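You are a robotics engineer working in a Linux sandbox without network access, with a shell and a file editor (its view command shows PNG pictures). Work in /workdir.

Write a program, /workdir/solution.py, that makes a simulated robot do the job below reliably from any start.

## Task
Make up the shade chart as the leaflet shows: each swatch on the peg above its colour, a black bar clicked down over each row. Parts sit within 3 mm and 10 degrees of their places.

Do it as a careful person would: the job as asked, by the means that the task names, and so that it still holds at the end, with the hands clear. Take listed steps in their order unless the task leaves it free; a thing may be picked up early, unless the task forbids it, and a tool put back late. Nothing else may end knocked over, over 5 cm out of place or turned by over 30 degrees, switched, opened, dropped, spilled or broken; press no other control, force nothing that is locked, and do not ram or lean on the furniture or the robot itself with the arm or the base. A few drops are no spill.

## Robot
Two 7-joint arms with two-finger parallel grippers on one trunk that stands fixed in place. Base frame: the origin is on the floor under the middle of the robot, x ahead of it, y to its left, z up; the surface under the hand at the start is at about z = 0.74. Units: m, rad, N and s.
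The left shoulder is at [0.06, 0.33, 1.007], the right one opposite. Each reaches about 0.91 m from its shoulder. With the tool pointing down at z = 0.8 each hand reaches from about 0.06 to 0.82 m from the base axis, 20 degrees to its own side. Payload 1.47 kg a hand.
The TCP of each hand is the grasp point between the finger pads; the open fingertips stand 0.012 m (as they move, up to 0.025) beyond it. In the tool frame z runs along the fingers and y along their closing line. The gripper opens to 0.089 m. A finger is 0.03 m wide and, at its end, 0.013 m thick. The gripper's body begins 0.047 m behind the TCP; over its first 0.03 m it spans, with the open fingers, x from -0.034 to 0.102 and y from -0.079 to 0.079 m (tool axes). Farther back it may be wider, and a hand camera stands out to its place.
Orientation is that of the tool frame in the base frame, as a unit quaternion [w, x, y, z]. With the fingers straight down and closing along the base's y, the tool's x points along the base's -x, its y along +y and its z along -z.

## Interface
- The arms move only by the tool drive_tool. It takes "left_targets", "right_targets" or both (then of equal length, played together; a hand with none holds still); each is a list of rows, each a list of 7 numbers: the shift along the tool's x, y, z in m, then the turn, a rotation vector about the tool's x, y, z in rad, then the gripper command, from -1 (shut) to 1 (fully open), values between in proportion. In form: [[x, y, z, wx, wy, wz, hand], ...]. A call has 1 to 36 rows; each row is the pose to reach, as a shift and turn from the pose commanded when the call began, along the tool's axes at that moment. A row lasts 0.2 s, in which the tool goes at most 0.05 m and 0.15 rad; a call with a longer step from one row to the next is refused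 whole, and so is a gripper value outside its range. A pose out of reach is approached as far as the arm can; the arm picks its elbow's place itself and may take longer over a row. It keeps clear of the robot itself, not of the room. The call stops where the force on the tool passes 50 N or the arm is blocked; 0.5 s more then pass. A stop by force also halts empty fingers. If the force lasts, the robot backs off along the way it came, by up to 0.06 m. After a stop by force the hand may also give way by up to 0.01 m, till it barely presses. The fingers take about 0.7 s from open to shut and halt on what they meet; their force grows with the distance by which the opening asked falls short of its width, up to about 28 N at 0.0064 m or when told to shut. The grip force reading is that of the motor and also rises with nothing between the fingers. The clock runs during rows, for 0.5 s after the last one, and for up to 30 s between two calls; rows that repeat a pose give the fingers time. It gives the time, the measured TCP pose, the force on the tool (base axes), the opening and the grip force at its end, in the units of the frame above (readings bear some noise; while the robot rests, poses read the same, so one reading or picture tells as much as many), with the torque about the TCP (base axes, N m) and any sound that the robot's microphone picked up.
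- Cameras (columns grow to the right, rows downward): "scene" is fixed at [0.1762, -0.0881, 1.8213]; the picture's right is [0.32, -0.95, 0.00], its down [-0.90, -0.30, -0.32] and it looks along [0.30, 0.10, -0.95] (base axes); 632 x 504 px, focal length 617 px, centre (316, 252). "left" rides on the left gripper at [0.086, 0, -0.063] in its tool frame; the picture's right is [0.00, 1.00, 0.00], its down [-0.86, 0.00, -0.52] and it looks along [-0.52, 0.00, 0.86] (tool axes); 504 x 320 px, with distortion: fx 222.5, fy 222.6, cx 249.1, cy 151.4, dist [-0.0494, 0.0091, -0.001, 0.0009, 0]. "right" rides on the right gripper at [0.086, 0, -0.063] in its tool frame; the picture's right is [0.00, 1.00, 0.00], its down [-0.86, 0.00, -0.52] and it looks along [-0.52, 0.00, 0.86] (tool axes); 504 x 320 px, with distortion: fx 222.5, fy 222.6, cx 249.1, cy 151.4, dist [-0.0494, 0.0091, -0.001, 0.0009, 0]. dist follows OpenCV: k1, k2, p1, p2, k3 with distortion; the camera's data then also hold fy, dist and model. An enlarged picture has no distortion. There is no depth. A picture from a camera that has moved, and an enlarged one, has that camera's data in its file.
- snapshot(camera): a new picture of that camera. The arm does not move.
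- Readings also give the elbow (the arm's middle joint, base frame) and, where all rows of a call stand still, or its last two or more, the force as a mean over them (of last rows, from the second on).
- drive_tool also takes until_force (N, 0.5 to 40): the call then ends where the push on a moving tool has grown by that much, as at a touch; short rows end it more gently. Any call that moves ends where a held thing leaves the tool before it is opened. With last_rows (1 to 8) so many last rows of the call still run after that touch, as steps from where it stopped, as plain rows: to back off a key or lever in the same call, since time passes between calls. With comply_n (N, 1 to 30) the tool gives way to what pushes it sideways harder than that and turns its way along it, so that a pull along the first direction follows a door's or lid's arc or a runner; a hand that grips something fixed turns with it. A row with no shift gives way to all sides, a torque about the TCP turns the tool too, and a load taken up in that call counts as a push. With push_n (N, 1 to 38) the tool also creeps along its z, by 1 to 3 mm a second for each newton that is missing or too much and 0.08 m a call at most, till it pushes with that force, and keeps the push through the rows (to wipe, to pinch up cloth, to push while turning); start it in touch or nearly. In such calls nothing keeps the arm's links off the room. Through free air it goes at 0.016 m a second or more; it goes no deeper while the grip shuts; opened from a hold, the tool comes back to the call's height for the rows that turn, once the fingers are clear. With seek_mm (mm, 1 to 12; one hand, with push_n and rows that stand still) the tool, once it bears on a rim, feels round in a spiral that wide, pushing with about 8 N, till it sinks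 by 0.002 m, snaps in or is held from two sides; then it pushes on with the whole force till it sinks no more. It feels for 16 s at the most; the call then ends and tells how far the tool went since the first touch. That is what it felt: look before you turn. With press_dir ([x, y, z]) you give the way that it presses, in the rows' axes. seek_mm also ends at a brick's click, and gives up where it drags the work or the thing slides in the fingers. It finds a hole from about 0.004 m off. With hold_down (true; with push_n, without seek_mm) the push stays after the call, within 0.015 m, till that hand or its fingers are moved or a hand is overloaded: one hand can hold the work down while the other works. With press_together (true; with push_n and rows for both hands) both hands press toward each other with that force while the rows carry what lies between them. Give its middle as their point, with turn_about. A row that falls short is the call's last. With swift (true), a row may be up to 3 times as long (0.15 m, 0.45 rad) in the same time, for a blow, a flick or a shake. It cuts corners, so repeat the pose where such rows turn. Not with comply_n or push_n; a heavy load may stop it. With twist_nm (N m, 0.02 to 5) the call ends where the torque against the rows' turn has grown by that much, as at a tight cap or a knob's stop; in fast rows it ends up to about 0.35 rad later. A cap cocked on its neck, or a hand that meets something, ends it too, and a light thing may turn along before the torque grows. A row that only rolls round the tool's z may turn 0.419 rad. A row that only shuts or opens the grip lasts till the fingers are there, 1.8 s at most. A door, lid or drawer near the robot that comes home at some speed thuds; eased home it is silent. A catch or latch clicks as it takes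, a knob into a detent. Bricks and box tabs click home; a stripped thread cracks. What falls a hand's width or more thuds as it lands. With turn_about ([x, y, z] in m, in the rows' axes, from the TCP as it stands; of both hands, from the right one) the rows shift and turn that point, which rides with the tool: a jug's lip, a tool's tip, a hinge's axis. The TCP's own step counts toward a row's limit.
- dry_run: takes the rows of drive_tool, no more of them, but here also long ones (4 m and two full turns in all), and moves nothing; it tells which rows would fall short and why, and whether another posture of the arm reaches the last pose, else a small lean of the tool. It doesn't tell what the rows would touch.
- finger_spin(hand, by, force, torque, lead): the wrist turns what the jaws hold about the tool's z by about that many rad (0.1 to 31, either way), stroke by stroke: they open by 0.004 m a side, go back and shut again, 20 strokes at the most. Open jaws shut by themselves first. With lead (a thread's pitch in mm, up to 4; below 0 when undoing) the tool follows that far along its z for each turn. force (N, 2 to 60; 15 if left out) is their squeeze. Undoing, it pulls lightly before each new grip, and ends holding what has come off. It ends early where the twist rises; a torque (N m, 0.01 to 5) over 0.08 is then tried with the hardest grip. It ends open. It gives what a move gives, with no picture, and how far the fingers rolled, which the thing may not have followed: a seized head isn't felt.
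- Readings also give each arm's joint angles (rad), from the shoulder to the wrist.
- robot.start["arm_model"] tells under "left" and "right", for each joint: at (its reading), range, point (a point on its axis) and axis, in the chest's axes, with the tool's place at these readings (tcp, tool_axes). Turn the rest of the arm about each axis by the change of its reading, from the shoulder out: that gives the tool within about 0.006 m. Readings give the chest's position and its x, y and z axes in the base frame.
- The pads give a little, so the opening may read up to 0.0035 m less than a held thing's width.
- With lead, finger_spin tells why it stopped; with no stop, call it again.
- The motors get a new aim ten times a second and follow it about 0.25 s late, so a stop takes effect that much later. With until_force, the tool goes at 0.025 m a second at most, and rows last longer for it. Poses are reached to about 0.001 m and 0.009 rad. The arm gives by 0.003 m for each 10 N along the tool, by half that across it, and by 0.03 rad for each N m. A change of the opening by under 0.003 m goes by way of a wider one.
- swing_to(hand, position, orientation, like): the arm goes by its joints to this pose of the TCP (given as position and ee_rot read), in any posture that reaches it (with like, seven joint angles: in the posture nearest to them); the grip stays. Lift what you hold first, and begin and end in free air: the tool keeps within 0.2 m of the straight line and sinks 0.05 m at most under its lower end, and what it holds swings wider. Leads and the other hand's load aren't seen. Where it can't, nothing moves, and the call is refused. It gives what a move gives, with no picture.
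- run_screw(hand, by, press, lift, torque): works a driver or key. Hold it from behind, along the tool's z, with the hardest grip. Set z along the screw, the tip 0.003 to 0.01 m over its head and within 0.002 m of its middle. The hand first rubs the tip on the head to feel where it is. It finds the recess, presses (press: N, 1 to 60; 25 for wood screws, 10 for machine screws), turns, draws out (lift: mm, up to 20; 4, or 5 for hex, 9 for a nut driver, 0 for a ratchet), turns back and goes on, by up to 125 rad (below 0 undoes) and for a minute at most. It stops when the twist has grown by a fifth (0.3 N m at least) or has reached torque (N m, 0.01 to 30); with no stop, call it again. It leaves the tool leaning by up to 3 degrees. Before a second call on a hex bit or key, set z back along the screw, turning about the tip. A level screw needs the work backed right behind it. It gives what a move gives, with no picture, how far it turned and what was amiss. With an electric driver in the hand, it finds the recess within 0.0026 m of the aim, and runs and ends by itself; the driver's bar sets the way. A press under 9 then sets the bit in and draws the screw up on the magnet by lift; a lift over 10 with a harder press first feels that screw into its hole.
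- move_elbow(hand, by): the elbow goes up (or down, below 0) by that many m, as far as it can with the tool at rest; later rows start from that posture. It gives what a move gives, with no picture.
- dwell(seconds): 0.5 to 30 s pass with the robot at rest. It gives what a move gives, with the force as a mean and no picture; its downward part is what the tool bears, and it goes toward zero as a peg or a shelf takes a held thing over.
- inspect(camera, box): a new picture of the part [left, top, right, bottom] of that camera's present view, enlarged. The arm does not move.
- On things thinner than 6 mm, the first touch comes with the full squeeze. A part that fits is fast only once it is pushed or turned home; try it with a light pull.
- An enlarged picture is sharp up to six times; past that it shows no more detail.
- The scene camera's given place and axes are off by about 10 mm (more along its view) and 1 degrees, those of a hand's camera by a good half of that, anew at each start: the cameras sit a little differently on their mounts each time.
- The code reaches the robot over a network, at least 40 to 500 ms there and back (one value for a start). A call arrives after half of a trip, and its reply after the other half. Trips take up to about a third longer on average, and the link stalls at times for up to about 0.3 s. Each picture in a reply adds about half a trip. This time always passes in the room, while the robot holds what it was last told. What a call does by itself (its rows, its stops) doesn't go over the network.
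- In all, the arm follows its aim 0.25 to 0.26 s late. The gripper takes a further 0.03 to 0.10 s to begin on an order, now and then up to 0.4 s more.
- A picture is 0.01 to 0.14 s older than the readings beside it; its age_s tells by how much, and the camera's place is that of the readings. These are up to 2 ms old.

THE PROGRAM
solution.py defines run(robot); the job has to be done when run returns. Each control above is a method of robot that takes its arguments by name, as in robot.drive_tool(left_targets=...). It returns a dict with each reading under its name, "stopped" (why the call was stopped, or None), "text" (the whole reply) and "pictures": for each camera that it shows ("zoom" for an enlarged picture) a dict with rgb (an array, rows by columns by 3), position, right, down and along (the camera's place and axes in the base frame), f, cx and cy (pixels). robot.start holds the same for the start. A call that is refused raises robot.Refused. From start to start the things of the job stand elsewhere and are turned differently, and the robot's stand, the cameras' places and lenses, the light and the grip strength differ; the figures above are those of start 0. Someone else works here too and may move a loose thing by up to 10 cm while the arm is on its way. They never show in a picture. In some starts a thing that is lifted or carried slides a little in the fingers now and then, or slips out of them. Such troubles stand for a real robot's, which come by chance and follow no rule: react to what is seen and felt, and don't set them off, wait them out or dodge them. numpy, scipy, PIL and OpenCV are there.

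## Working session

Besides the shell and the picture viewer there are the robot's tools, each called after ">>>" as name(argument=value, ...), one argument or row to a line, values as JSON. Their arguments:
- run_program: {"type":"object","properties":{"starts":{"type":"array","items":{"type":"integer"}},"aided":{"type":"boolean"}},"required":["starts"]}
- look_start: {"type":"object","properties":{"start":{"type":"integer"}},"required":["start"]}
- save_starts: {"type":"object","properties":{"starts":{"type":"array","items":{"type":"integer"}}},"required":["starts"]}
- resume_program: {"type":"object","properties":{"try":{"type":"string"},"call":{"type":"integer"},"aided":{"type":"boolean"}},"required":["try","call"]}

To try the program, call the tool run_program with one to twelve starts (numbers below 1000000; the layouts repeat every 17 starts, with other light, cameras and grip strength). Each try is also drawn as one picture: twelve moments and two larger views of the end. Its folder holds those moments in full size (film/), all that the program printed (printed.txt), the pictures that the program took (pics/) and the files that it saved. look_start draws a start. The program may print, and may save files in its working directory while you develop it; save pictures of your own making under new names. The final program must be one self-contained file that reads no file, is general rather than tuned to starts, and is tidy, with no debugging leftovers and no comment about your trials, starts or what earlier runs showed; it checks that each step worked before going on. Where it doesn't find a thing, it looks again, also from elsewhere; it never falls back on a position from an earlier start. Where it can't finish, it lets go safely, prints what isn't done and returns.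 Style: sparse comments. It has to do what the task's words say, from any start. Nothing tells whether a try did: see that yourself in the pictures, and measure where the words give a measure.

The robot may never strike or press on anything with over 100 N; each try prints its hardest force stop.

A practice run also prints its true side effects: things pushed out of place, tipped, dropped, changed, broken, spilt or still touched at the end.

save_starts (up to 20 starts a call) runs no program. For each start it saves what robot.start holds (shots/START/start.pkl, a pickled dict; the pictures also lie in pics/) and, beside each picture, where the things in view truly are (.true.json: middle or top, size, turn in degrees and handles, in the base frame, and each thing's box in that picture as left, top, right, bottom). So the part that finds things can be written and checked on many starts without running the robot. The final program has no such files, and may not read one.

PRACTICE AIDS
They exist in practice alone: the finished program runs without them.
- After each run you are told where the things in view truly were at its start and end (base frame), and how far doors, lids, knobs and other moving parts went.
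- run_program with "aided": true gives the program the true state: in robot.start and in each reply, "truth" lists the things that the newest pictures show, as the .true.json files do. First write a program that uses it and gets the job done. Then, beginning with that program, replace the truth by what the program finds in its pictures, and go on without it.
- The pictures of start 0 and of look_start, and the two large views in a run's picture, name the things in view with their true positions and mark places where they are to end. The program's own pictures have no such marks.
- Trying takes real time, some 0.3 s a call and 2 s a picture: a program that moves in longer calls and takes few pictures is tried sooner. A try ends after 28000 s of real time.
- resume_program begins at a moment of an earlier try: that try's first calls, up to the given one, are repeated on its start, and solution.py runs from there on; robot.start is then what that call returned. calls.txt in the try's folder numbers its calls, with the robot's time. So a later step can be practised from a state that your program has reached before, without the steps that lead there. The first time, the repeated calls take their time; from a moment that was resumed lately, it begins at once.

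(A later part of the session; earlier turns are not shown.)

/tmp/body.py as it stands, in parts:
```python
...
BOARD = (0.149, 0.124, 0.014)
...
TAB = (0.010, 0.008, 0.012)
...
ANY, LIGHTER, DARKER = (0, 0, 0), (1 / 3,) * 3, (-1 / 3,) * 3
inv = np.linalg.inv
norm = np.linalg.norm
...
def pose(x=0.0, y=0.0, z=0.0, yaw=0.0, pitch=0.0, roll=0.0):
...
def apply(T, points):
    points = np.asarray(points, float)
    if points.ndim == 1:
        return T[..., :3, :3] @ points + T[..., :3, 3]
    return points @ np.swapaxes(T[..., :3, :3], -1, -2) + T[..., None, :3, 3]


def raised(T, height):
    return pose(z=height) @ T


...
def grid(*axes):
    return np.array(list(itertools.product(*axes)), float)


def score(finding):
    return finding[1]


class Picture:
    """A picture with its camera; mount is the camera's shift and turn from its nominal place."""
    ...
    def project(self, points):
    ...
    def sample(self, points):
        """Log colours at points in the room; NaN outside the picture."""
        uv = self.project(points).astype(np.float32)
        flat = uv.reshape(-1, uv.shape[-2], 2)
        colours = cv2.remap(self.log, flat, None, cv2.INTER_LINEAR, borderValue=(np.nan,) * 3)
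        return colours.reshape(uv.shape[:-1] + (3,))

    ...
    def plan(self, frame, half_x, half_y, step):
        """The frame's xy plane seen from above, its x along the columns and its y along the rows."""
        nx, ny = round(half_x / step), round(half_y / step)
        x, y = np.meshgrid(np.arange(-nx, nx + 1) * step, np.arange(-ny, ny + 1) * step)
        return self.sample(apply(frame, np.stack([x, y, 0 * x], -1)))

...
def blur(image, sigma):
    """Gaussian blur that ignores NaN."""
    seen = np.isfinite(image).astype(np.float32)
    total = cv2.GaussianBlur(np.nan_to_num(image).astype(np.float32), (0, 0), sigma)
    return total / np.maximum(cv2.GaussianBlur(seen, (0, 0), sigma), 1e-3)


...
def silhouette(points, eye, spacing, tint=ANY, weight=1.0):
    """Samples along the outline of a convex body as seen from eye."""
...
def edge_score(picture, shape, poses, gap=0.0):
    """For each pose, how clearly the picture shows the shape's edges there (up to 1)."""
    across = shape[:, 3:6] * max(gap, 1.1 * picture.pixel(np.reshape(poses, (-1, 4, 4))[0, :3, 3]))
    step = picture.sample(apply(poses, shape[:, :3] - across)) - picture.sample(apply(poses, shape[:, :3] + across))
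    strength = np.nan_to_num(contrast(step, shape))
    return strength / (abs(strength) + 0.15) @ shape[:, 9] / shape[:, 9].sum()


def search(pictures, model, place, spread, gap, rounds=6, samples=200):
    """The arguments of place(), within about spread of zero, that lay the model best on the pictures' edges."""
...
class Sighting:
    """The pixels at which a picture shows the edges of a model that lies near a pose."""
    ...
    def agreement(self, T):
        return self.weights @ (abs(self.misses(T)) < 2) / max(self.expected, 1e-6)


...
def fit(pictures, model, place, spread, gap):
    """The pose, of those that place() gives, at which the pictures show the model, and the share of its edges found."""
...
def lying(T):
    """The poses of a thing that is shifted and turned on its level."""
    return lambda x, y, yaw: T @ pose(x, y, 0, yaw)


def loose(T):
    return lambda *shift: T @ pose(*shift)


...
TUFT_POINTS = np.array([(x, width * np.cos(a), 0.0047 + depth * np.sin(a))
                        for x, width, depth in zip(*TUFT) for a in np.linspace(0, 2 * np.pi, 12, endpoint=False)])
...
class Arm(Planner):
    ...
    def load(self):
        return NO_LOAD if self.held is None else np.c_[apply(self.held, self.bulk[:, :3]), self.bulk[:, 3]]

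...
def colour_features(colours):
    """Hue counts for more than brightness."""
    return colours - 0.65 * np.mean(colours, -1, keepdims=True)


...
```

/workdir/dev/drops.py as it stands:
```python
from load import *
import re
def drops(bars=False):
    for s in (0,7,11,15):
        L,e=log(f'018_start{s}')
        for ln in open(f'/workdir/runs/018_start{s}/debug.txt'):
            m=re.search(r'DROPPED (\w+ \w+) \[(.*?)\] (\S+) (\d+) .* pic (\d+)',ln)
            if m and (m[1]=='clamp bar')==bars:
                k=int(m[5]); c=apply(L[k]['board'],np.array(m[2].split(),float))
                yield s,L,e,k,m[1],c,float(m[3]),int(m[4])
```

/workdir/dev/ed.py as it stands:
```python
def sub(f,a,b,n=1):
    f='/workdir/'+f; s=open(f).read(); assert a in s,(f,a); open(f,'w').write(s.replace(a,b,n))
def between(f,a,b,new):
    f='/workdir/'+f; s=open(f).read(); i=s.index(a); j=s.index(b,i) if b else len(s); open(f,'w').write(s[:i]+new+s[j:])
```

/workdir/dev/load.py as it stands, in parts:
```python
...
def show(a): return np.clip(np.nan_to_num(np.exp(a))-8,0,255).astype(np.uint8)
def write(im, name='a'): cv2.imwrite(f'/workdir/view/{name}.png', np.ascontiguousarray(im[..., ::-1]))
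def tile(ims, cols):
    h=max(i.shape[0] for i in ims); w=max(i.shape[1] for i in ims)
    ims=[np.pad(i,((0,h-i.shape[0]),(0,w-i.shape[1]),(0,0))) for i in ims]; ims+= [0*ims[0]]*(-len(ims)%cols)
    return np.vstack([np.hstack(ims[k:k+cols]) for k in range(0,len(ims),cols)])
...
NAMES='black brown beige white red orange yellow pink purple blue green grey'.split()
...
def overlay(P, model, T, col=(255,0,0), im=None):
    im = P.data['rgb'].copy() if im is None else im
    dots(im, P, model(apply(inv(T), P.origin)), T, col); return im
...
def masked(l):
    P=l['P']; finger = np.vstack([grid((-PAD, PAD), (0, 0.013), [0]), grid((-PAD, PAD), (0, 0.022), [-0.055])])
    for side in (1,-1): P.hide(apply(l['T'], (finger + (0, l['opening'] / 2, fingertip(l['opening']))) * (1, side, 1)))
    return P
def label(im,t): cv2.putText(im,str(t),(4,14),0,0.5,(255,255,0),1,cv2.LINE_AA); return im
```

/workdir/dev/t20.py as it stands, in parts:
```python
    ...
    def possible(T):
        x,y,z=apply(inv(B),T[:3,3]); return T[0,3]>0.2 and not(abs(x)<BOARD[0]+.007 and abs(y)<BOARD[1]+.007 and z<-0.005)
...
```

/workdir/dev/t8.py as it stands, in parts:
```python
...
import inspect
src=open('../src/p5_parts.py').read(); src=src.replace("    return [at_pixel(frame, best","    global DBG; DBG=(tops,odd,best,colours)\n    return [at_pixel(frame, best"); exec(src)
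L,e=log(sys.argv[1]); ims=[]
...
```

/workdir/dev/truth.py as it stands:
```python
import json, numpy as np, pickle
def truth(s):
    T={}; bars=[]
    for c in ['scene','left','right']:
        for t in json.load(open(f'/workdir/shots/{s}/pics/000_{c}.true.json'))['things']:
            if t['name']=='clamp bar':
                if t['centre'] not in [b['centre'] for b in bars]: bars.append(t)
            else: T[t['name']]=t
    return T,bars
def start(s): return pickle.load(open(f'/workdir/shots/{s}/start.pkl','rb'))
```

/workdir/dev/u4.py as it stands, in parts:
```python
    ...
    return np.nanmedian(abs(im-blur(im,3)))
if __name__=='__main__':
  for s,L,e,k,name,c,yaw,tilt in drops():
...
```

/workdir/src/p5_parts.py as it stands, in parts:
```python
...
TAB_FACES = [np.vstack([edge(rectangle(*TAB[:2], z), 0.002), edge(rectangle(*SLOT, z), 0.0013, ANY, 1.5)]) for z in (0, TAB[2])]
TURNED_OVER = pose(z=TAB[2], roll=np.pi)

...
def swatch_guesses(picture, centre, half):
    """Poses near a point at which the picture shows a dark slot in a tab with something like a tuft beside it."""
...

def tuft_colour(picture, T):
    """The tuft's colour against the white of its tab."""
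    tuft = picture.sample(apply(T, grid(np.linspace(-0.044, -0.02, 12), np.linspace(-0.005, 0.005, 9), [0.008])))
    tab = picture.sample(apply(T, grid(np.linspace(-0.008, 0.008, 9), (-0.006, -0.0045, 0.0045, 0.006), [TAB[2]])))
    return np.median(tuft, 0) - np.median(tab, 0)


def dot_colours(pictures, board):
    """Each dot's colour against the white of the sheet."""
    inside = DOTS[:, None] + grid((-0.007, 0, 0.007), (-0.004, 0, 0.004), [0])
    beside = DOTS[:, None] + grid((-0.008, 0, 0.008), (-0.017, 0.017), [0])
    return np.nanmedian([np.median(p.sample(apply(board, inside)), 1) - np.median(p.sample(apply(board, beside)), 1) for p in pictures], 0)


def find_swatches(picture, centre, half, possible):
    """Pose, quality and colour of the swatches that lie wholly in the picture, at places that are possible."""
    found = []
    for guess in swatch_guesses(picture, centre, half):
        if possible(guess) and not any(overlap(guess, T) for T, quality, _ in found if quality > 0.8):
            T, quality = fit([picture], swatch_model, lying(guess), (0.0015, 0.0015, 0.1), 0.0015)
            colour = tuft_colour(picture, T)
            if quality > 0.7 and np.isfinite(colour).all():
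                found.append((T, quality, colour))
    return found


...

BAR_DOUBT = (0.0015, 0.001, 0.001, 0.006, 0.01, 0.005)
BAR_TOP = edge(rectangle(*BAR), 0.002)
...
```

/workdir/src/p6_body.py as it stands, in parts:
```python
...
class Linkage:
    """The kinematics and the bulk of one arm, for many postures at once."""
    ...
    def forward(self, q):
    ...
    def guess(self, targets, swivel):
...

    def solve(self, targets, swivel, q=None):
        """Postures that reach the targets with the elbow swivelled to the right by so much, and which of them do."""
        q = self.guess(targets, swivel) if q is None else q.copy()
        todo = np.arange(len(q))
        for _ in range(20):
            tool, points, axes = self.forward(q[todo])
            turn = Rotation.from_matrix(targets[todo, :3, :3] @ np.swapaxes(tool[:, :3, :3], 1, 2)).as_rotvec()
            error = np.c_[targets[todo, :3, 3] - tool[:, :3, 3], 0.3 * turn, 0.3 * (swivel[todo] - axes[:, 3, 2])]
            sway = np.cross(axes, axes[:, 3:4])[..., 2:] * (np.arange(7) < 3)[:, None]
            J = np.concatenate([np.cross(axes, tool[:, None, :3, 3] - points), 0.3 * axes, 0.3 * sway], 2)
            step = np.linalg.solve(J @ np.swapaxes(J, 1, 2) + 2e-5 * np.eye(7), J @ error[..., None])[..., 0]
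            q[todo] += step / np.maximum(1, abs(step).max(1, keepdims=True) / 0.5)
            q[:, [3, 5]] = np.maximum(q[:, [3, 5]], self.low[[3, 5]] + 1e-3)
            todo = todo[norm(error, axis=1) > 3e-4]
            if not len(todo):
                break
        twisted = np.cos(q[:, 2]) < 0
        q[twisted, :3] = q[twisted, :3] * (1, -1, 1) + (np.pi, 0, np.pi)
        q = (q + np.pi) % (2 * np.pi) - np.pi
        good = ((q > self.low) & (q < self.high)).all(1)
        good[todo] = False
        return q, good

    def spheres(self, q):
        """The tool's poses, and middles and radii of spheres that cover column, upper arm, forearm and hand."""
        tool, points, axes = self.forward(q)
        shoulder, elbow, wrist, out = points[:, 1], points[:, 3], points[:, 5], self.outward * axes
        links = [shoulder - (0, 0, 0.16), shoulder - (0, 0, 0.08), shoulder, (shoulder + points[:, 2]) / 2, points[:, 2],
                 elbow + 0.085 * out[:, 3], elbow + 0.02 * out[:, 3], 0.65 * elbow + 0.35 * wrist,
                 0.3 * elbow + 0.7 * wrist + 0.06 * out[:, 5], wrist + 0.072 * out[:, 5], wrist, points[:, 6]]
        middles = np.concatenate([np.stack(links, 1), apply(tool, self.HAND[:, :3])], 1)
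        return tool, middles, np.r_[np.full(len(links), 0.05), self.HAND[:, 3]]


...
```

```bash
cd /workdir/dev; export OPENBLAS_NUM_THREADS=1; cat > u7.py <<'E'
from load import *
rows=pickle.load(open('colours2.pkl','rb')); rnd=np.random.default_rng(0)
for run in sorted({r[0] for r in rows}):
  out=[]
  for kind in ('survey','review'):
    R=[[r for r in rows if r[0]==run and r[1]==kind and r[2]==k] for k in range(12)]
    if not all(R): continue
    margins=[];worst=0
    for _ in range(100):
        pick=[r[rnd.integers(len(r))] for r in R]
        cost=cdist(colour_features(np.array([p[4] for p in pick])+0.15),colour_features(pick[0][5]),'sqeuclidean')
        base=np.trace(cost); m=[]
        for k in range(12):
            c=cost.copy(); c[k,k]=9; i,j=linear_sum_assignment(c); m.append(c[i,j].sum()-base)
        margins.append((min(m),NAMES[np.argmin(m)])); worst=max(worst,np.diag(cost).max())
    out.append(f'{kind} margin {min(margins)[0]:.3f} {min(margins)[1]} worst {worst:.2f}')
  print(run,out)
E
python u7.py
```

```text
011_start13 ['survey margin 0.159 white worst 0.08', 'review margin 0.286 white worst 0.03']
011_start14 ['survey margin 0.077 brown worst 0.09', 'review margin 0.314 brown worst 0.03']
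012_start1 ['survey margin 0.097 black worst 0.11']
012_start10 ['survey margin 0.155 white worst 0.13']
012_start5 ['survey margin 0.208 brown worst 0.17', 'review margin 0.146 black worst 0.03']
012_start8 ['survey margin 0.191 black worst 0.14']
012_start9 ['survey margin 0.252 brown worst 0.13', 'review margin 0.276 white worst 0.03']
016_start10 ['survey margin 0.163 beige worst 0.09', 'review margin 0.285 white worst 0.04']
016_start2 ['survey margin 0.205 white worst 0.12', 'review margin 0.289 white worst 0.03']
016_start3 ['survey margin 0.264 black worst 0.16', 'review margin 0.280 white worst 0.04']
016_start4 ['survey margin 0.141 brown worst 0.10', 'review margin 0.266 white worst 0.04']
016_start6 ['survey margin 0.164 white worst 0.10']
016_start8 ['survey margin 0.170 black worst 0.17']
017_start0 ['survey margin 0.252 white worst 0.20']
017_start11 ['survey margin 0.247 beige worst 0.08']
017_start12 ['survey margin 0.230 black worst 0.04']
017_start5 ['survey margin 0.195 brown worst 0.18']
017_start7 ['survey margin 0.276 white worst 0.10']
018_start0 ['survey margin 0.252 white worst 0.20']
018_start11 ['survey margin 0.268 beige worst 0.06']
018_start15 ['survey margin 0.098 black worst 0.10']
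018_start7 ['survey margin 0.288 white worst 0.17']
```

```bash
cd /workdir; cat dev/e9.py; head -c 2500 runs/020_start6/debug.txt; python - <<'E'
import sys; sys.path.insert(0,'dev')
from truth import *
import collections
c=collections.Counter()
for s in range(17):
    T,b=truth(s); B=T['shade board']['centre']
    print(s,np.round(B[:2],2),T['shade board']['yaw'],[(n,np.round(np.array(t['centre'])-B,2)[:2].tolist()) for n,t in T.items() if 'swatch' not in n and n!='shade board'])
E
```

```text
def experiment(robot):
    job = Job(robot); rnd = np.random.default_rng(1); out = []
    job.room.wall = 0.55
    for arm in job.arms:
        arm.take_turn()
        for x, y, lean in [(0.43, 0.3, 0), (0.3, 0.25, 0), (0.6, 0.3, 0), (0.7, 0.25, 0.6), (0.45, 0.1, 0), (0.6, -0.05, 0.3), (0.35, 0.05, 0), (0.5, 0.3, -0.3)]:
            y = y * arm.linkage.outward
            P = pose(x, y, 0.86, rnd.uniform(-3, 3) if lean == 0 else 0, -lean) @ TOOL_DOWN
            try: arm.go(P[None, None])
            except NoWay: dbg('noway', x, y); continue
            sw = lambda: round(float(arm.linkage.forward(arm.q[None])[2][0, 3, 2]), 2)
            s = [sw()]; q0 = arm.q
            for k in range(12):
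                arm.slide(raised(P, 0.03 * (1 - k % 2)), until_force=5); s.append(sw())
            dbg(arm.side, x, y, lean, s, np.round(q0, 2), np.round(arm.q, 2))
[14 p-1] left 0.43 0.3 0 [0.55, 0.56, 0.54, 0.56, 0.55, 0.56, 0.53, 0.55, 0.54, 0.55, 0.53, 0.55, 0.54] [-1.26 -0.61  1.31  2.5   0.74  0.96  2.73] [-1.25 -0.59  1.3   2.51  0.72  0.95  2.74]
[14 p-1] noway 0.3 0.25
[27 p-1] left 0.6 0.3 0 [0.28, 0.26, 0.28, 0.26, 0.27, 0.25, 0.29, 0.27, 0.28, 0.26, 0.28, 0.26, 0.27] [ 0.68  0.45 -0.7   1.89  0.36  0.93  0.81] [ 0.68  0.44 -0.69  1.9   0.35  0.93  0.82]
[40 p-1] left 0.7 0.25 0.6 [0.52, 0.52, 0.52, 0.52, 0.53, 0.53, 0.52, 0.53, 0.52, 0.52, 0.51, 0.52, 0.51] [ 1.01  0.72 -0.91  1.92  1.25  0.33  2.43] [ 1.01  0.71 -0.9   1.92  1.24  0.32  2.43]
[53 p-1] left 0.45 0.1 0 [0.25, 0.19, 0.25, 0.17, 0.26, 0.17, 0.25, 0.19, 0.25, 0.18, 0.25, 0.18, 0.25] [ 1.75  0.27 -1.24  2.26  0.35  0.82 -0.18] [ 1.72  0.26 -1.22  2.25  0.35  0.83 -0.18]
[66 p-1] left 0.6 -0.05 0.3 [0.26, 0.27, 0.27, 0.25, 0.25, 0.26, 0.27, 0.25, 0.25, 0.26, 0.26, 0.26, 0.27] [ 1.02  0.64 -0.45  1.61  0.12  0.71 -2.53] [ 1.04  0.65 -0.47  1.61  0.13  0.7  -2.54]
[79 p-1] left 0.35 0.05 0 [0.29, 0.35, 0.29, 0.34, 0.29, 0.34, 0.29, 0.34, 0.29, 0.33, 0.28, 0.34, 0.28] [-0.64 -0.3   1.39  2.42  0.41  0.82  2.47] [-0.62 -0.29  1.38  2.43  0.39  0.81  2.48]
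[93 p-1] left 0.5 0.3 -0.3 [0.54, 0.51, 0.54, 0.51, 0.53, 0.53, 0.55, 0.52, 0.55, 0.52, 0.54, 0.51, 0.54] [ 1.11  0.62 -1.21  1.96  0.55  1.32  2.78] [ 1.1   0.61 -1.2   1.96  0.55  1.33  2.78]
[107 p-1] right 0.43 -0.3 0 [0.28, 0.32, 0.27, 0.33, 0.29, 0.33, 0.27, 0.33, 0.29, 0.34, 0.28, 0.33, 0.28] [ 1.15 -0.32 -1.07  2.54 -0.39  0.81 -2.3 ] [ 1.16 -0.32 -1.08  2.54 -0.4   0.8  -2.3 ]
[107 p-1] noway 0.3 -0.25
[120 p-1] right 0.6 -0.3 0 [0.29, 0.28, 0.29, 0.27, 0.29, 0.27, 0.29, 0.27, 0.28, 0.26, 0.28, 0.26, 0.28] [-0.59  0.46  0.73  1.89 -0.38  0.93 -2.28] [-0.57  0.45  0.7   1.89 -0.36  0.93 -2.29]
[133 p-1] right 0.7 -0.25 0.6 [0.51, 0.5, 0.51, 0.51, 0.51, 0.5, 0.51, 0.5, 0.5, 0.49, 0.51, 0.5, 0.5] [-0.71  0.7   0.92  1.9  -1.41  0.48 -2.02] [-0.7   0.69  0.9   1.91 -1.4   0.47 -2.03]
[146 p-1] right 0.45 -0.1 0 [0.3, 0.26, 0.31, 0.25, 0.3, 0.23, 0.3, 0.23, 0.29, 0.24, 0.29, 0.23, 0.3] [-0.73  0.32  1.3   2.25 -0.41  0.84 -2.6 ] [-0.7   0.32  1.27  2.24 -0.4   0.85 -2.61]
[159 p-1] right 0.6 0.05 0.3 [0.31, 0.31, 0.31, 0.3, 0.31, 0.31, 0.31, 0.3, 0.31, 0.31, 0.31, 0.3, 0.31] [ 0.25  0.67  0.52  1.57 -0.69  0.84 -2.06] [ 0.25  0.66  0.52  1.58 -0.68  0.84 -2.07]
[172 p-1] right 0.35 -0.05 0 [0.25, 0.3, 0.24, 0.3, 0.24, 0.3, 0.24, 0.3, 0.23, 0.3, 0.23, 0.29, 0.23] [ 2.12 -0.26 -1.35  2.43 -0.35  0 [ 0.5  -0.09] -93.0 []
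1 [ 0.66 -0.02] 90.0 []
2 [ 0.58 -0.05] -89.0 []
3 [0.51 0.  ] -96.0 []
4 [ 0.63 -0.08] -90.0 []
5 [ 0.56 -0.08] 96.0 []
6 [0.57 0.  ] -89.0 []
7 [0.52 0.  ] -86.0 []
8 [ 0.73 -0.09] -90.0 []
9 [ 0.66 -0.1 ] -91.0 []
10 [ 0.63 -0.03] -90.0 []
11 [ 0.6 -0.1] -92.0 []
12 [ 0.52 -0.09] -91.0 []
13 [ 0.63 -0.09] -93.0 []
14 [ 0.42 -0.08] -90.0 []
15 [ 0.55 -0.1 ] -89.0 []
16 [ 0.48 -0.08] -90.0 []
```

```bash
cd /workdir/dev; export OPENBLAS_NUM_THREADS=1; python - <<'E'
from ed import *
between('src/p6_body.py','    def solve(','    def spheres','''    def converge(self, q, targets, swivel=None):
        """Move postures to the targets, by the least motion unless the elbow's swivel to the right is given."""
        q, todo = q.copy(), np.arange(len(q))
        for _ in range(20):
            tool, points, axes = self.forward(q[todo])
            turn = Rotation.from_matrix(targets[todo, :3, :3] @ np.swapaxes(tool[:, :3, :3], 1, 2)).as_rotvec()
            error = np.c_[targets[todo, :3, 3] - tool[:, :3, 3], 0.3 * turn]
            J = np.concatenate([np.cross(axes, tool[:, None, :3, 3] - points), 0.3 * axes], 2)
            if swivel is not None:
                error = np.c_[error, 0.3 * (swivel[todo] - axes[:, 3, 2])]
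                J = np.concatenate([J, 0.3 * np.cross(axes, axes[:, 3:4])[..., 2:] * (np.arange(7) < 3)[:, None]], 2)
            step = np.linalg.solve(J @ np.swapaxes(J, 1, 2) + 2e-5 * np.eye(7), J @ error[..., None])[..., 0]
            q[todo] += step / np.maximum(1, abs(step).max(1, keepdims=True) / 0.5)
            q[:, [3, 5]] = np.maximum(q[:, [3, 5]], self.low[[3, 5]] + 1e-3)
            todo = todo[norm(error, axis=1) > 3e-4]
            if not len(todo):
                break
        return q, ~np.isin(np.arange(len(q)), todo)

    def in_range(self, q):
        return ((q > self.low) & (q < self.high)).all(1)

    def solve(self, targets, swivel):
        """Postures that reach the targets, and which of them do."""
        q, good = self.converge(self.guess(targets, swivel), targets, swivel)
        twisted = np.cos(q[:, 2]) < 0
        q[twisted, :3] = q[twisted, :3] * (1, -1, 1) + (np.pi, 0, np.pi)
        q = (q + np.pi) % (2 * np.pi) - np.pi
        return q, good & self.in_range(q)

''')
E
cat > u8.py <<'E'
from load import *
import re
S=start(6)
for ln in open('/workdir/runs/020_start6/debug.txt'):
    m=re.search(r'\] (left|right) .*?\[(.*?)\] \[(.*?)\]',ln)
    if not m: continue
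    K=Linkage(S,m[1]); s=np.array(eval(m[2])); q=np.array([m[3].split()],float)
    T=K.forward(q)[0]; q2,g=K.converge(q,raised(T,0.03))
    print(m[1],'measured %.3f'%(s[1::2].mean()-s[::2].mean()),'pred %.3f'%(K.forward(q2)[2][0,3,2]-K.forward(q)[2][0,3,2]))
ims=[]
for s in range(17):
    P=Picture(start(s)['pictures']['scene']); B=truth(s)[0]['shade board']['centre']
    ims.append(label(np.ascontiguousarray(show(P.plan(pose(B[0],B[1],0.74),0.33,0.6,0.004)).transpose(1,0,2)[::-1,::-1]),s))
write(tile(ims,4))
E
python u8.py
```

```text
left measured 0.015 pred 0.010
left measured -0.019 pred -0.019
left measured 0.005 pred 0.008
left measured -0.071 pred -0.079
left measured -0.003 pred -0.007
left measured 0.053 pred 0.041
left measured -0.025 pred -0.024
right measured 0.050 pred 0.053
right measured -0.017 pred -0.020
right measured -0.007 pred -0.007
right measured -0.059 pred -0.056
right measured -0.005 pred -0.003
right measured 0.061 pred 0.056
right measured -0.036 pred -0.032
```

View /workdir/view/a.png

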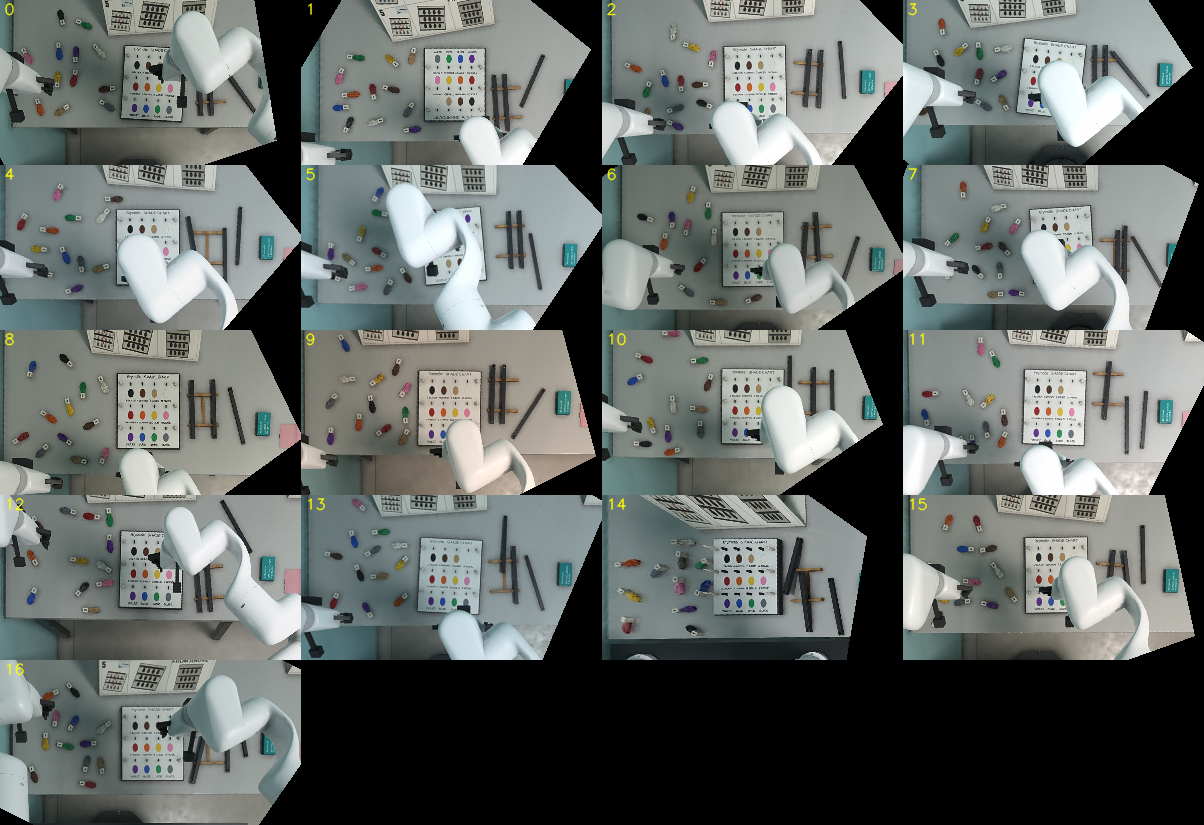

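```bash
cd /workdir/dev; export OPENBLAS_NUM_THREADS=1; python - <<'E'
from ed import *
between('src/p5_parts.py','def find_swatches','BAR_DOUBT =','''def face_up(pictures, T):
    """The swatch's pose, turned over if need be: strands show on its top, its underside is smooth."""
    x, y = np.meshgrid(np.arange(-0.046, -0.024, 0.0003), np.arange(-0.006, 0.006, 0.0003))
    points = apply(T, np.stack([x, y, 0 * x + 0.006], -1)) + (0, 0, 0.003)
    tufts = [cv2.blur(picture.sample(points).mean(-1), (7, 1)) for picture in pictures]
    grain = abs(np.array([tuft - blur(tuft, 3) for tuft in tufts]))
    if np.isfinite(grain).mean() < 0.3 or (np.nanmedian(grain) > 0.011) == (T[2, 2] > 0):
        return T
    return T @ TURNED_OVER


def fit_swatch(picture, guess):
    """The best fit to a tab at this place, with the tuft at either end; the swatch is taken to lie flat if that fits."""
    poses = guess @ pose(*grid((-0.001, 0, 0.001), (-0.001, 0, 0.001), [0], np.arange(0, np.pi, 0.1)).T)
    scores = edge_score(picture, TAB_FACES[1], poses, 0.001)
    if scores.max() < 0.3:
        return guess, 0
    ways = poses[scores.argmax()] @ pose(yaw=[0, np.pi])
    flat = max((fit([picture], swatch_model, lying(T), (0.0015, 0.0015, 0.1), 0.0015) for T in ways), key=score)
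    if not 0.4 < score(flat) < 0.85:
        return flat
    tilted = max((fit([picture], swatch_model, loose(T), SWATCH_DOUBT, 0.002) for T in ways), key=score)
    return tilted if score(tilted) > score(flat) + 0.05 else flat


def find_swatches(picture, centre, half, possible):
    """Pose, quality and colour of the swatches that lie wholly in the picture, at places that are possible."""
    found = []
    for guess in filter(possible, swatch_guesses(picture, centre, half)):
        T, quality = fit_swatch(picture, guess)
        colour = tuft_colour(picture, T)
        if quality > 0.7 and np.isfinite(colour).all():
            found.append((face_up([picture], T), quality, colour))
    return found


''')
sub('src/p5_parts.py',"TURNED_OVER = ","SWATCH_DOUBT = (0.003, 0.003, 0.005, 0.1, 0.15, 0.15)\nTURNED_OVER = ")
between('src/p5_parts.py','def tuft_colour','def dot_colours','''def tuft_colour(picture, T):
    """The tuft's colour against the white of its tab."""
    T = T if T[2, 2] > 0 else T @ TURNED_OVER
    tuft = picture.sample(apply(T, grid(np.linspace(-0.044, -0.02, 12), np.linspace(-0.005, 0.005, 9), [0.008])))
    tab = picture.sample(apply(T, grid(np.linspace(-0.008, 0.008, 9), (-0.006, -0.0045, 0.0045, 0.006), [TAB[2]])))
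    return np.median(tuft, 0) - np.median(tab, 0)


''')
E
cat > u9.py <<'E'
from drops import *
import load
def evaluate(l,tag,only=None):
    P=masked(l); B=l['board']; t0=time.time()
    centre=apply(pose(*P.origin),P.axes[:,2]*(P.origin[2]-0.745)/-P.axes[2,2])
    ts=[t for t in l['truth'] if 'swatch' in t['name']]
    res=[]
    for level in (0.74,0.754):
        for g in swatch_guesses(P,np.r_[centre[:2],level],0.17):
            x,y,z=apply(inv(B),g[:3,3]); out=max(abs(x)-BOARD[0],abs(y)-BOARD[1])
            if (out<-0.005 if level==0.74 else out>0.01): continue
            poses = g @ pose(*grid((-0.001, 0, 0.001), (-0.001, 0, 0.001), [0], np.arange(0, np.pi, 0.1)).T)
            sc=edge_score(P, TAB_FACES[1], poses, 0.001).max()
            T,q=fit_swatch(P,g); c=apply(T,(-0.023,0,0.006))
            if not np.isfinite(tuft_colour(P,T)).all(): continue
            t=min(ts,key=lambda t:norm((c-t['centre'])[:2])) if ts else None
            err=norm((c-t['centre'])[:2]) if ts else 1
            ok=err<0.008
            res.append(dict(tag=tag,sc=sc,q=q,ok=ok,name=t['name'] if ok else None,err=err,flat=abs(T[2,3]-level)<1e-9,tilt=t['tilt'] if ok else None,side=ok and (face_up([P],T)[2,2]>0)==(t['tilt']<90),T=T))
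    return res,time.time()-t0
if __name__=='__main__':
  R=[]
  for s,L,e,k,name,c,yaw,tilt in drops():
    res,t=evaluate(L[k],(s,k)); R+=res
    m=[r for r in res if r['name']==name]
    print(s,k,name[:6],tilt,[f"sc {r['sc']:.2f} q {r['q']:.2f} err {r['err']*1000:.0f} flat {r['flat']} side {r['side']}" for r in m],'false',sorted([round(r['q'],2) for r in res if not r['ok']])[-2:],'%.1fs'%t)
  print('true sc',np.percentile([r['sc'] for r in R if r['ok']],[0,2,10,50]),'false sc',np.percentile([r['sc'] for r in R if not r['ok']],[10,50,90,100]))
E
python u9.py | sed 's/np.float64//g'
```

```text
0 35 beige  0 ['sc 0.79 q 0.87 err 1 flat True side True'] false [(0.6), (0.65)] 13.6s
0 40 white  153 ['sc 0.67 q 0.88 err 2 flat False side True'] false [(0.6), (0.72)] 12.6s
0 45 red sw 0 ['sc 0.81 q 0.81 err 1 flat True side True'] false [(0.32), (0.35)] 12.5s
0 50 orange 0 ['sc 0.75 q 0.93 err 0 flat True side True'] false [(0.43), (0.45)] 14.3s
0 55 yellow 172 ['sc 0.82 q 0.95 err 2 flat True side True'] false [(0.63), (0.73)] 13.3s
0 60 purple 172 ['sc 0.80 q 0.86 err 0 flat True side True'] false [(0.43), (0.43)] 16.1s
0 65 blue s 20 ['sc 0.78 q 0.83 err 1 flat False side True'] false [(0.36), (0.44)] 14.0s
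0 70 green  0 ['sc 0.83 q 0.89 err 2 flat True side True'] false [(0.37), (0.47)] 13.9s
0 75 grey s 0 ['sc 0.83 q 0.89 err 1 flat True side True'] false [(0.39), (0.48)] 12.7s
7 39 black  0 ['sc 0.82 q 0.89 err 1 flat True side True'] false [(0.34), (0.49)] 11.5s
7 44 brown  17 ['sc 0.72 q 0.82 err 1 flat True side True'] false [(0.34), (0.34)] 13.1s
7 49 white  0 ['sc 0.74 q 0.79 err 2 flat False side True', 'sc 0.54 q 0.39 err 6 flat True side True'] false [(0.38), (0.56)] 12.4s
7 54 red sw 0 ['sc 0.83 q 0.97 err 1 flat True side True'] false [(0.39), (0.42)] 13.3s
7 59 yellow 0 ['sc 0.73 q 0.86 err 2 flat True side True'] false [(0.39), (0.62)] 11.5s
7 64 pink s 0 ['sc 0.81 q 0.87 err 2 flat False side True'] false [(0.44), (0.61)] 8.9s
7 69 blue s 172 ['sc 0.84 q 0.89 err 0 flat True side True'] false [(0.38), (0.42)] 12.0s
7 74 green  17 ['sc 0.78 q 0.79 err 1 flat False side True'] false [(0.35), (0.37)] 10.1s
7 79 grey s 28 ['sc 0.66 q 0.80 err 1 flat False side True'] false [(0.39), (0.43)] 13.2s
11 40 brown  174 ['sc 0.78 q 0.87 err 1 flat False side True', 'sc 0.52 q 0.80 err 1 flat False side True'] false [(0.69), (0.7)] 11.2s
11 45 white  172 ['sc 0.70 q 0.76 err 1 flat True side True', 'sc 0.53 q 0.28 err 3 flat True side True', 'sc 0.37 q 0.61 err 3 flat False side True'] false [(0.39), (0.39)] 11.9s
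11 50 red sw 0 ['sc 0.79 q 0.92 err 2 flat True side True'] false [(0.35), (0.53)] 9.9s
11 55 yellow 0 ['sc 0.82 q 0.91 err 1 flat True side True'] false [(0.37), (0.37)] 9.8s
11 60 pink s 172 ['sc 0.79 q 0.86 err 0 flat False side True'] false [(0.51), (0.74)] 11.4s
11 65 purple 0 ['sc 0.82 q 1.00 err 1 flat True side True'] false [(0.38), (0.69)] 13.7s
11 71 grey s 6 ['sc 0.79 q 0.82 err 1 flat True side True'] false [(0.39), (0.39)] 9.6s
15 34 black  172 ['sc 0.80 q 0.88 err 1 flat True side True'] false [(0.37), (0.37)] 11.7s
15 39 beige  16 ['sc 0.84 q 0.83 err 0 flat False side True'] false [(0.39), (0.41)] 12.0s
15 44 white  169 ['sc 0.79 q 0.89 err 1 flat True side True'] false [(0.43), (0.55)] 12.5s
15 49 red sw 172 ['sc 0.80 q 0.86 err 1 flat True side True'] false [(0.39), (0.55)] 8.7s
15 54 pink s 0 ['sc 0.90 q 0.84 err 1 flat True side True'] false [(0.35), (0.35)] 13.5s
15 59 purple 0 ['sc 0.80 q 0.91 err 1 flat True side True'] false [(0.4), (0.75)] 11.7s
15 64 blue s 0 ['sc 0.77 q 0.94 err 1 flat True side True'] false [(0.39), (0.53)] 10.9s
15 70 grey s 0 ['sc 0.64 q 0.81 err 0 flat True side True'] false [(0.46), (0.55)] 11.3s
true sc [0.3718 0.4972 0.6477 0.7908] false sc [0.3811 0.4398 0.5291 0.64  ]
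```

```bash
cd /workdir/dev; export OPENBLAS_NUM_THREADS=1; sed -i 's/if scores.max() < 0.3:/if scores.max() < 0.5:/' ../src/p5_parts.py; cat > u10.py <<'E'
from u9 import *
ims=[]
def note(l,res,tag):
    for r in res:
        if not r['ok'] and r['q']>0.62:
            im=overlay(l['P'],swatch_model,r['T']); u=l['P'].project(apply(r['T'],(-0.02,0,0.006))).astype(int)
            im=np.pad(im,((100,100),(100,100),(0,0)))[u[1]+20:u[1]+180,u[0]+20:u[0]+180].copy()
            ims.append(label(im,f"{tag} q{r['q']:.2f} s{r['sc']:.2f}"))
for s,L,e,k,name,c,yaw,tilt in drops():
    if (s,k) in ((0,35),(0,40),(0,55),(7,59),(11,40),(11,60),(11,65),(15,59)): note(L[k],evaluate(L[k],0)[0],f'{s}')
for run in ('016_start2','016_start3','016_start4','016_start6','016_start8','017_start5','012_start1','011_start14'):
    L,e=log(run); best={}; tt=[]
    for l in [l for l in L if 'survey_swatches' in l['stack']][:6]:
        res,t=evaluate(l,0); tt.append(t); note(l,res,run[9:])
        for r in res:
            if r['ok'] and r['q']>best.get(r['name'],dict(q=0))['q']: best[r['name']]=r
    print(run,len(best),'min q %.2f'%min(r['q'] for r in best.values()),'not flat',[(n[:5],round(r['q'],2)) for n,r in best.items() if not r['flat']],'wrong side',[n for n,r in best.items() if not r['side']],'%.1fs'%np.mean(tt))
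write(tile(ims,7))
E
python u10.py | sed 's/np.float64//g'
```

```text
016_start2 10 min q 0.81 not flat [] wrong side [] 4.7s
016_start3 12 min q 0.81 not flat [] wrong side [] 5.4s
016_start4 11 min q 0.80 not flat [('beige', (0.96))] wrong side ['white swatch'] 4.5s
016_start6 11 min q 0.81 not flat [('orang', (0.93))] wrong side [] 5.6s
016_start8 12 min q 0.85 not flat [] wrong side [] 4.3s
017_start5 12 min q 0.82 not flat [('beige', (0.95))] wrong side [] 5.6s
012_start1 12 min q 0.82 not flat [('yello', (0.91)), ('pink ', (0.84))] wrong side [] 5.3s
011_start14 12 min q 0.81 not flat [('green', (0.9)), ('beige', (0.81))] wrong side [] 4.8s
```

View /workdir/view/a.png

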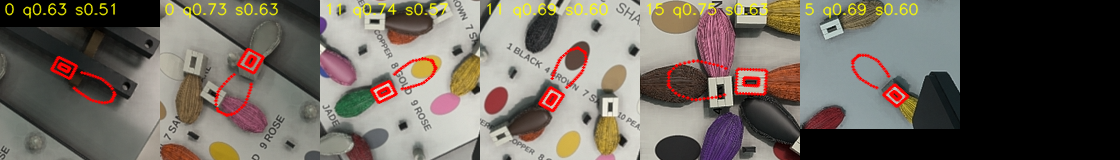

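```bash
cd /workdir/dev; export OPENBLAS_NUM_THREADS=1; cat > u11.py <<'E'
from u9 import *
from u4 import grain
def tuft_model(eye):
    t=silhouette(TUFT_POINTS, eye, 0.003, ANY, 0.6); return t[t[:,0]<-0.016]
ims=[]; A={True:[],False:[]}
def crop(l,T,tag):
    im=l['P'].data['rgb']; u=l['P'].project(apply(T,(-0.02,0,0.006))).astype(int)
    ims.append(label(np.pad(im,((130,130),(130,130),(0,0)))[u[1]+10:u[1]+250,u[0]+10:u[0]+250].copy(),tag))
def note(l,res):
    for r in res:
        if r['q']>0.66: A[bool(r['ok'])].append((round(Sighting(l['P'],tuft_model,r['T'],0.0006).agreement(r['T']),2),r['name'],r['tilt'],round(r['q'],2)))
        if r['ok'] and r['q']>0.7 and not r['side']: crop(l,r['T'],'side %.0f'%(1000*grain(l['P'],r['T'])))
for s,L,e,k,name,c,yaw,tilt in drops():
    if k%2==0 or (s,k) in ((0,55),(11,65),(15,59),(11,45),(7,49),(7,79),(15,39)): note(L[k],evaluate(L[k],0)[0])
for run in ('016_start2','016_start4','016_start6'):
    L,e=log(run); names=set(); first=[]
    for l in L:
        if 'pick_up' in l['stack']: break
        if 'survey_swatches' in l['stack']: first.append(l)
    for l in first:
        res,t=evaluate(l,0); note(l,res); names|={r['name'] for r in res if r['q']>0.7}
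    print(run,len(first),[n for n in NAMES if n+' swatch' not in names])
    for f in e['fits']:
        if f['stack'][:2]==['measure','pick_up'] and f['q']>0.55 and f['spread'][3]>0.05 and run=='016_start6':
            l=L[f['pics'][0]]
            if grain(masked(l),f['T'])<0.02: crop(l,f['T'],'pick q %.2f'%f['q'])
print(sorted(A[True])[:14]); print(sorted(A[False])[-10:])
write(tile(ims,5))
E
python u11.py | sed 's/np.float64//g'
```

```text
016_start2 7 ['blue']
016_start4 5 ['black', 'purple']
016_start6 9 ['brown']
[((0.33), 'brown swatch', 15, (0.78)), ((0.34), 'purple swatch', 172, (0.67)), ((0.37), 'orange swatch', 0, (0.78)), ((0.37), 'white swatch', 0, (0.79)), ((0.39), 'brown swatch', 15, (0.8)), ((0.4), 'beige swatch', 0, (0.8)), ((0.41), 'orange swatch', 0, (0.79)), ((0.41), 'orange swatch', 0, (0.8)), ((0.41), 'pink swatch', 0, (0.83)), ((0.43), 'black swatch', 0, (0.81)), ((0.43), 'pink swatch', 0, (0.81)), ((0.43), 'pink swatch', 0, (0.86)), ((0.44), 'white swatch', 0, (0.8)), ((0.45), 'beige swatch', 0, (0.82))]
[((0.1), None, None, (0.69)), ((0.19), None, None, (0.74)), ((0.19), None, None, (0.75)), ((0.32), None, None, (0.73))]
```

View /workdir/view/a.png

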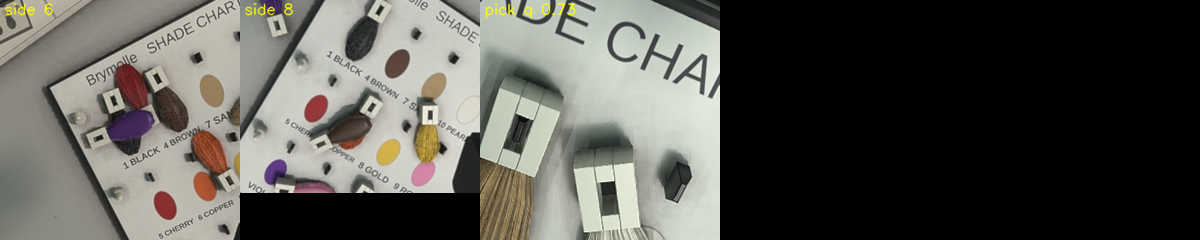

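```bash
cd /workdir/dev; export OPENBLAS_NUM_THREADS=1; cat > u12.py <<'E'
from u9 import *
for run,names in (('016_start2',['blue']),('016_start4',['black','purple'])):
    L,e=log(run); TT=truth(int(run[9:]))[0]
    for n in names:
        c=np.array(TT[n+' swatch']['centre'])
        for f in e['fits']:
            if f['stack'][0]=='find_swatches' and f['q']>0.6 and norm(apply(f['T'],(-0.023,0,0.006))-c)<0.01 and f['pics'][0]<25:
                l=L[f['pics'][0]]; P=masked(l); T,q=fit_swatch(P,f['T0'])
                print(run,n,f['pics'],'old %.2f new %.2f'%(f['q'],q),n+' swatch' in l['things'],P.project(f['T'][:3,3]).round(),tuft_colour(P,T))
E
python u12.py
```

```text
016_start2 blue [13] old 0.98 new 0.98 True [169.  36.] [-1.1505 -0.7684 -0.0326]
016_start2 blue [16] old 0.91 new 0.91 True [258. 305.] [nan nan nan]
016_start2 blue [17] old 0.74 new 0.00 True [333. 311.] [nan nan nan]
016_start4 black [16] old 0.90 new 0.92 True [174. 293.] [nan nan nan]
016_start4 purple [12] old 0.89 new 0.94 True [190.  34.] [nan nan nan]
```

```bash
cd /workdir; grep -n "survey\|^\[.*=== swatch [123] " runs/016_start4/debug.txt | cut -c1-420 | head -12; grep -c find_swatches runs/016_start4/debug.txt; sed -n '/^def tuft_colour/,/^BAR_DOUBT/p' src/p5_parts.py | head -70
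```

```text
4:[26 p10] === swatch 1 attempt 1 t=84.8
5:[26 p10] survey leads []
7:[30 p12]   fit find_swatches<survey_swatches q 0.81 shift [0.8 0.2 0. ] [ 0.   0.  -0.1] true beige d [-0.6  0.3  0. ] yaw 0.1 tilt 0
8:[30 p12]   fit find_swatches<survey_swatches q 0.91 shift [ 0.7 -0.4  0. ] [ 0.   0.  -3.6] true grey d [-1.7 -0.4  0. ] yaw -1.4 tilt 0
9:[30 p12]   fit find_swatches<survey_swatches q 0.89 shift [ 0.5 -0.9  0. ] [ 0.  0. -9.] true purple d [ 1.2 -0.8  0. ] yaw -1.0 tilt 0
10:[32 p13]   fit find_swatches<survey_swatches q 0.96 shift [-0.1 -0.3  0. ] [ 0.   0.  -6.3] true green d [-0.6  1.5  0. ] yaw -0.7 tilt 0
11:[32 p13]   fit find_swatches<survey_swatches q 0.90 shift [ 0.  -0.1  0. ] [ 0.   0.  -4.1] true grey d [-1.3 -0.8  0. ] yaw -0.9 tilt 0
12:[32 p13]   fit find_swatches<survey_swatches q 0.82 shift [-0.5 -0.4  0. ] [ 0.   0.  -0.7] true beige d [-0.6  0.   0. ] yaw 0.7 tilt 0
13:[32 p13]   fit find_swatches<survey_swatches q 1.00 shift [ 0.6 -0.3  0. ] [0.  0.  4.8] true brown d [-0.2 -0.1  0. ] yaw -0.8 tilt 0
14:[32 p13]   fit find_swatches<survey_swatches q 0.99 shift [0.1 0.1 0. ] [0.  0.  6.3] true blue d [0.9 1.4 0. ] yaw -1.3 tilt 0
15:[32 p13]   fit find_swatches<survey_swatches q 0.92 shift [0.4 0.3 0. ] [ 0.   0.  14.4] true white d [0.5 1.1 0. ] yaw -0.4 tilt 0
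16:[34 p14]   fit find_swatches<survey_swatches q 0.93 shift [-0.2  0.6  0. ] [0.  0.  4.3] true green d [-0.9  0.5  0. ] yaw 3.7 tilt 0
114
def tuft_colour(picture, T):
    """The tuft's colour against the white of its tab."""
    T = T if T[2, 2] > 0 else T @ TURNED_OVER
    tuft = picture.sample(apply(T, grid(np.linspace(-0.044, -0.02, 12), np.linspace(-0.005, 0.005, 9), [0.008])))
    tab = picture.sample(apply(T, grid(np.linspace(-0.008, 0.008, 9), (-0.006, -0.0045, 0.0045, 0.006), [TAB[2]])))
    return np.median(tuft, 0) - np.median(tab, 0)


def dot_colours(pictures, board):
    """Each dot's colour against the white of the sheet."""
    inside = DOTS[:, None] + grid((-0.007, 0, 0.007), (-0.004, 0, 0.004), [0])
    beside = DOTS[:, None] + grid((-0.008, 0, 0.008), (-0.017, 0.017), [0])
    return np.nanmedian([np.median(p.sample(apply(board, inside)), 1) - np.median(p.sample(apply(board, beside)), 1) for p in pictures], 0)


def face_up(pictures, T):
    """The swatch's pose, turned over if need be: strands show on its top, its underside is smooth."""
    x, y = np.meshgrid(np.arange(-0.046, -0.024, 0.0003), np.arange(-0.006, 0.006, 0.0003))
    points = apply(T, np.stack([x, y, 0 * x + 0.006], -1)) + (0, 0, 0.003)
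    tufts = [cv2.blur(picture.sample(points).mean(-1), (7, 1)) for picture in pictures]
    grain = abs(np.array([tuft - blur(tuft, 3) for tuft in tufts]))
    if np.isfinite(grain).mean() < 0.3 or (np.nanmedian(grain) > 0.011) == (T[2, 2] > 0):
        return T
    return T @ TURNED_OVER


def fit_swatch(picture, guess):
    """The best fit to a tab at this place, with the tuft at either end; the swatch is taken to lie flat if that fits."""
    poses = guess @ pose(*grid((-0.001, 0, 0.001), (-0.001, 0, 0.001), [0], np.arange(0, np.pi, 0.1)).T)
    scores = edge_score(picture, TAB_FACES[1], poses, 0.001)
    if scores.max() < 0.5:
        return guess, 0
    ways = poses[scores.argmax()] @ pose(yaw=[0, np.pi])
    flat = max((fit([picture], swatch_model, lying(T), (0.0015, 0.0015, 0.1), 0.0015) for T in ways), key=score)
    if not 0.4 < score(flat) < 0.85:
        return flat
    tilted = max((fit([picture], swatch_model, loose(T), SWATCH_DOUBT, 0.002) for T in ways), key=score)
    return tilted if score(tilted) > score(flat) + 0.05 else flat


def find_swatches(picture, centre, half, possible):
    """Pose, quality and colour of the swatches that lie wholly in the picture, at places that are possible."""
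    found = []
    for guess in filter(possible, swatch_guesses(picture, centre, half)):
        T, quality = fit_swatch(picture, guess)
        colour = tuft_colour(picture, T)
        if quality > 0.7 and np.isfinite(colour).all():
            found.append((face_up([picture], T), quality, colour))
    return found


BAR_DOUBT = (0.0015, 0.001, 0.001, 0.006, 0.01, 0.005)
```

```bash
cd /workdir; grep -n "surveyed\|=== swatch \(1\|9\) \|TROUBLE" runs/016_start4/debug.txt | cut -c1-520 | head; sed -n 17,36p runs/016_start4/debug.txt | cut -c1-150 | awk '{print $1,$2,$5,$6,$(NF-9),$(NF-8),$(NF-7),$(NF-6)}' | tr '\n' ';'
```

```text
4:[26 p10] === swatch 1 attempt 1 t=84.8
28:[38 p16] surveyed swatch 1:[0.522 0.299 0.74 ] swatch 2:[0.817 0.077 0.74 ] swatch 3:[0.555 0.082 0.74 ] swatch 4:[0.769 0.08  0.74 ] swatch 5:[0.746 0.398 0.74 ] swatch 6:[0.696 0.326 0.74 ] swatch 7:[0.618 0.321 0.74 ] swatch 8:[0.863 0.259 0.74 ] swatch 9:[0.457 0.228 0.74 ] swatch 10:[0.619 0.251 0.74 ] swatch 11:[0.741 0.19  0.74 ] swatch 12:[0.542 0.177 0.74 ]
56:[100 p24] TROUBLE in descend Lost it slipped out of the fingers
85:[120 p32] surveyed swatch 2:[ 0.733 -0.056  0.754] swatch 3:[0.554 0.083 0.74 ] swatch 4:[0.769 0.081 0.74 ] swatch 5:[0.746 0.399 0.74 ] swatch 6:[0.696 0.326 0.74 ] swatch 7:[0.618 0.321 0.74 ] swatch 8:[0.862 0.26  0.74 ] swatch 9:[0.457 0.23  0.74 ] swatch 10:[0.618 0.252 0.74 ] swatch 11:[0.741 0.191 0.74 ] swatch 12:[0.541 0.178 0.74 ]
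95:[138 p36] TROUBLE in descend Lost it slipped out of the fingers
122:[156 p43] surveyed swatch 2:[ 0.734 -0.056  0.754] swatch 3:[0.554 0.083 0.74 ] swatch 4:[0.767 0.075 0.754] swatch 5:[0.746 0.398 0.74 ] swatch 6:[0.696 0.326 0.74 ] swatch 7:[0.618 0.32  0.74 ] swatch 8:[0.863 0.261 0.74 ] swatch 9:[0.455 0.229 0.74 ] swatch 10:[0.619 0.252 0.74 ] swatch 11:[0.741 0.191 0.74 ] swatch 12:[0.54  0.178 0.74 ]
151:[215 p54] TROUBLE in pick_up Lost it is no longer where it was
176:[229 p61] surveyed swatch 4:[0.769 0.081 0.74 ] swatch 5:[0.746 0.398 0.74 ] swatch 6:[0.696 0.326 0.74 ] swatch 7:[0.618 0.321 0.74 ] swatch 8:[0.864 0.259 0.74 ] swatch 9:[0.457 0.23  0.74 ] swatch 10:[0.618 0.252 0.74 ] swatch 11:[0.741 0.191 0.74 ] swatch 12:[0.541 0.178 0.74 ]
198:[279 p68] TROUBLE in pick_up Lost it is no longer where it was
234:[303 p80] surveyed swatch 5:[0.54  0.107 0.74 ] swatch 6:[0.697 0.326 0.74 ] swatch 7:[0.619 0.32  0.74 ] swatch 8:[0.864 0.259 0.74 ] swatch 9:[0.457 0.228 0.74 ] swatch 10:[0.618 0.25  0.74 ] swatch 11:[0.741 0.19  0.74 ] swatch 12:[0.542 0.182 0.74 ]
[34 p14] q 0.91 d [ 0.1 -0.7;[34 p14] q 0.92 white d [0.8 1.7;[34 p14] q 0.92 pink d [1.8 1.8;[36 p15] q 0.89 red d [1.4 2.3;[36 p15] q 0.85 orange d [1.6 0.1;[36 p15] q 0.86 pink d [1. 1.2;[38 p16] q 0.93 d [ 1.4 -0.4;[38 p16] q 0.80 red d [1.1 2.2;[38 p16] q 0.90 black d [-2. 1.1;[38 p16] q 0.89 yellow d [-1.8 0.5;[38 p16] q 0.89 blue d [1.4 1.7;[38 p16] 1:[0.522 0.299 0.082 0.74 ] swatch;[40 p17] q 0.90 black d [ 0.2;[45 p17] to 0.2 pick_up to 0.2 F;[46 p17] exact True 0.0164 held [10.5 0.;awk: cmd. line:1: (FILENAME=- FNR=16) fatal: attempt to access field -6
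```

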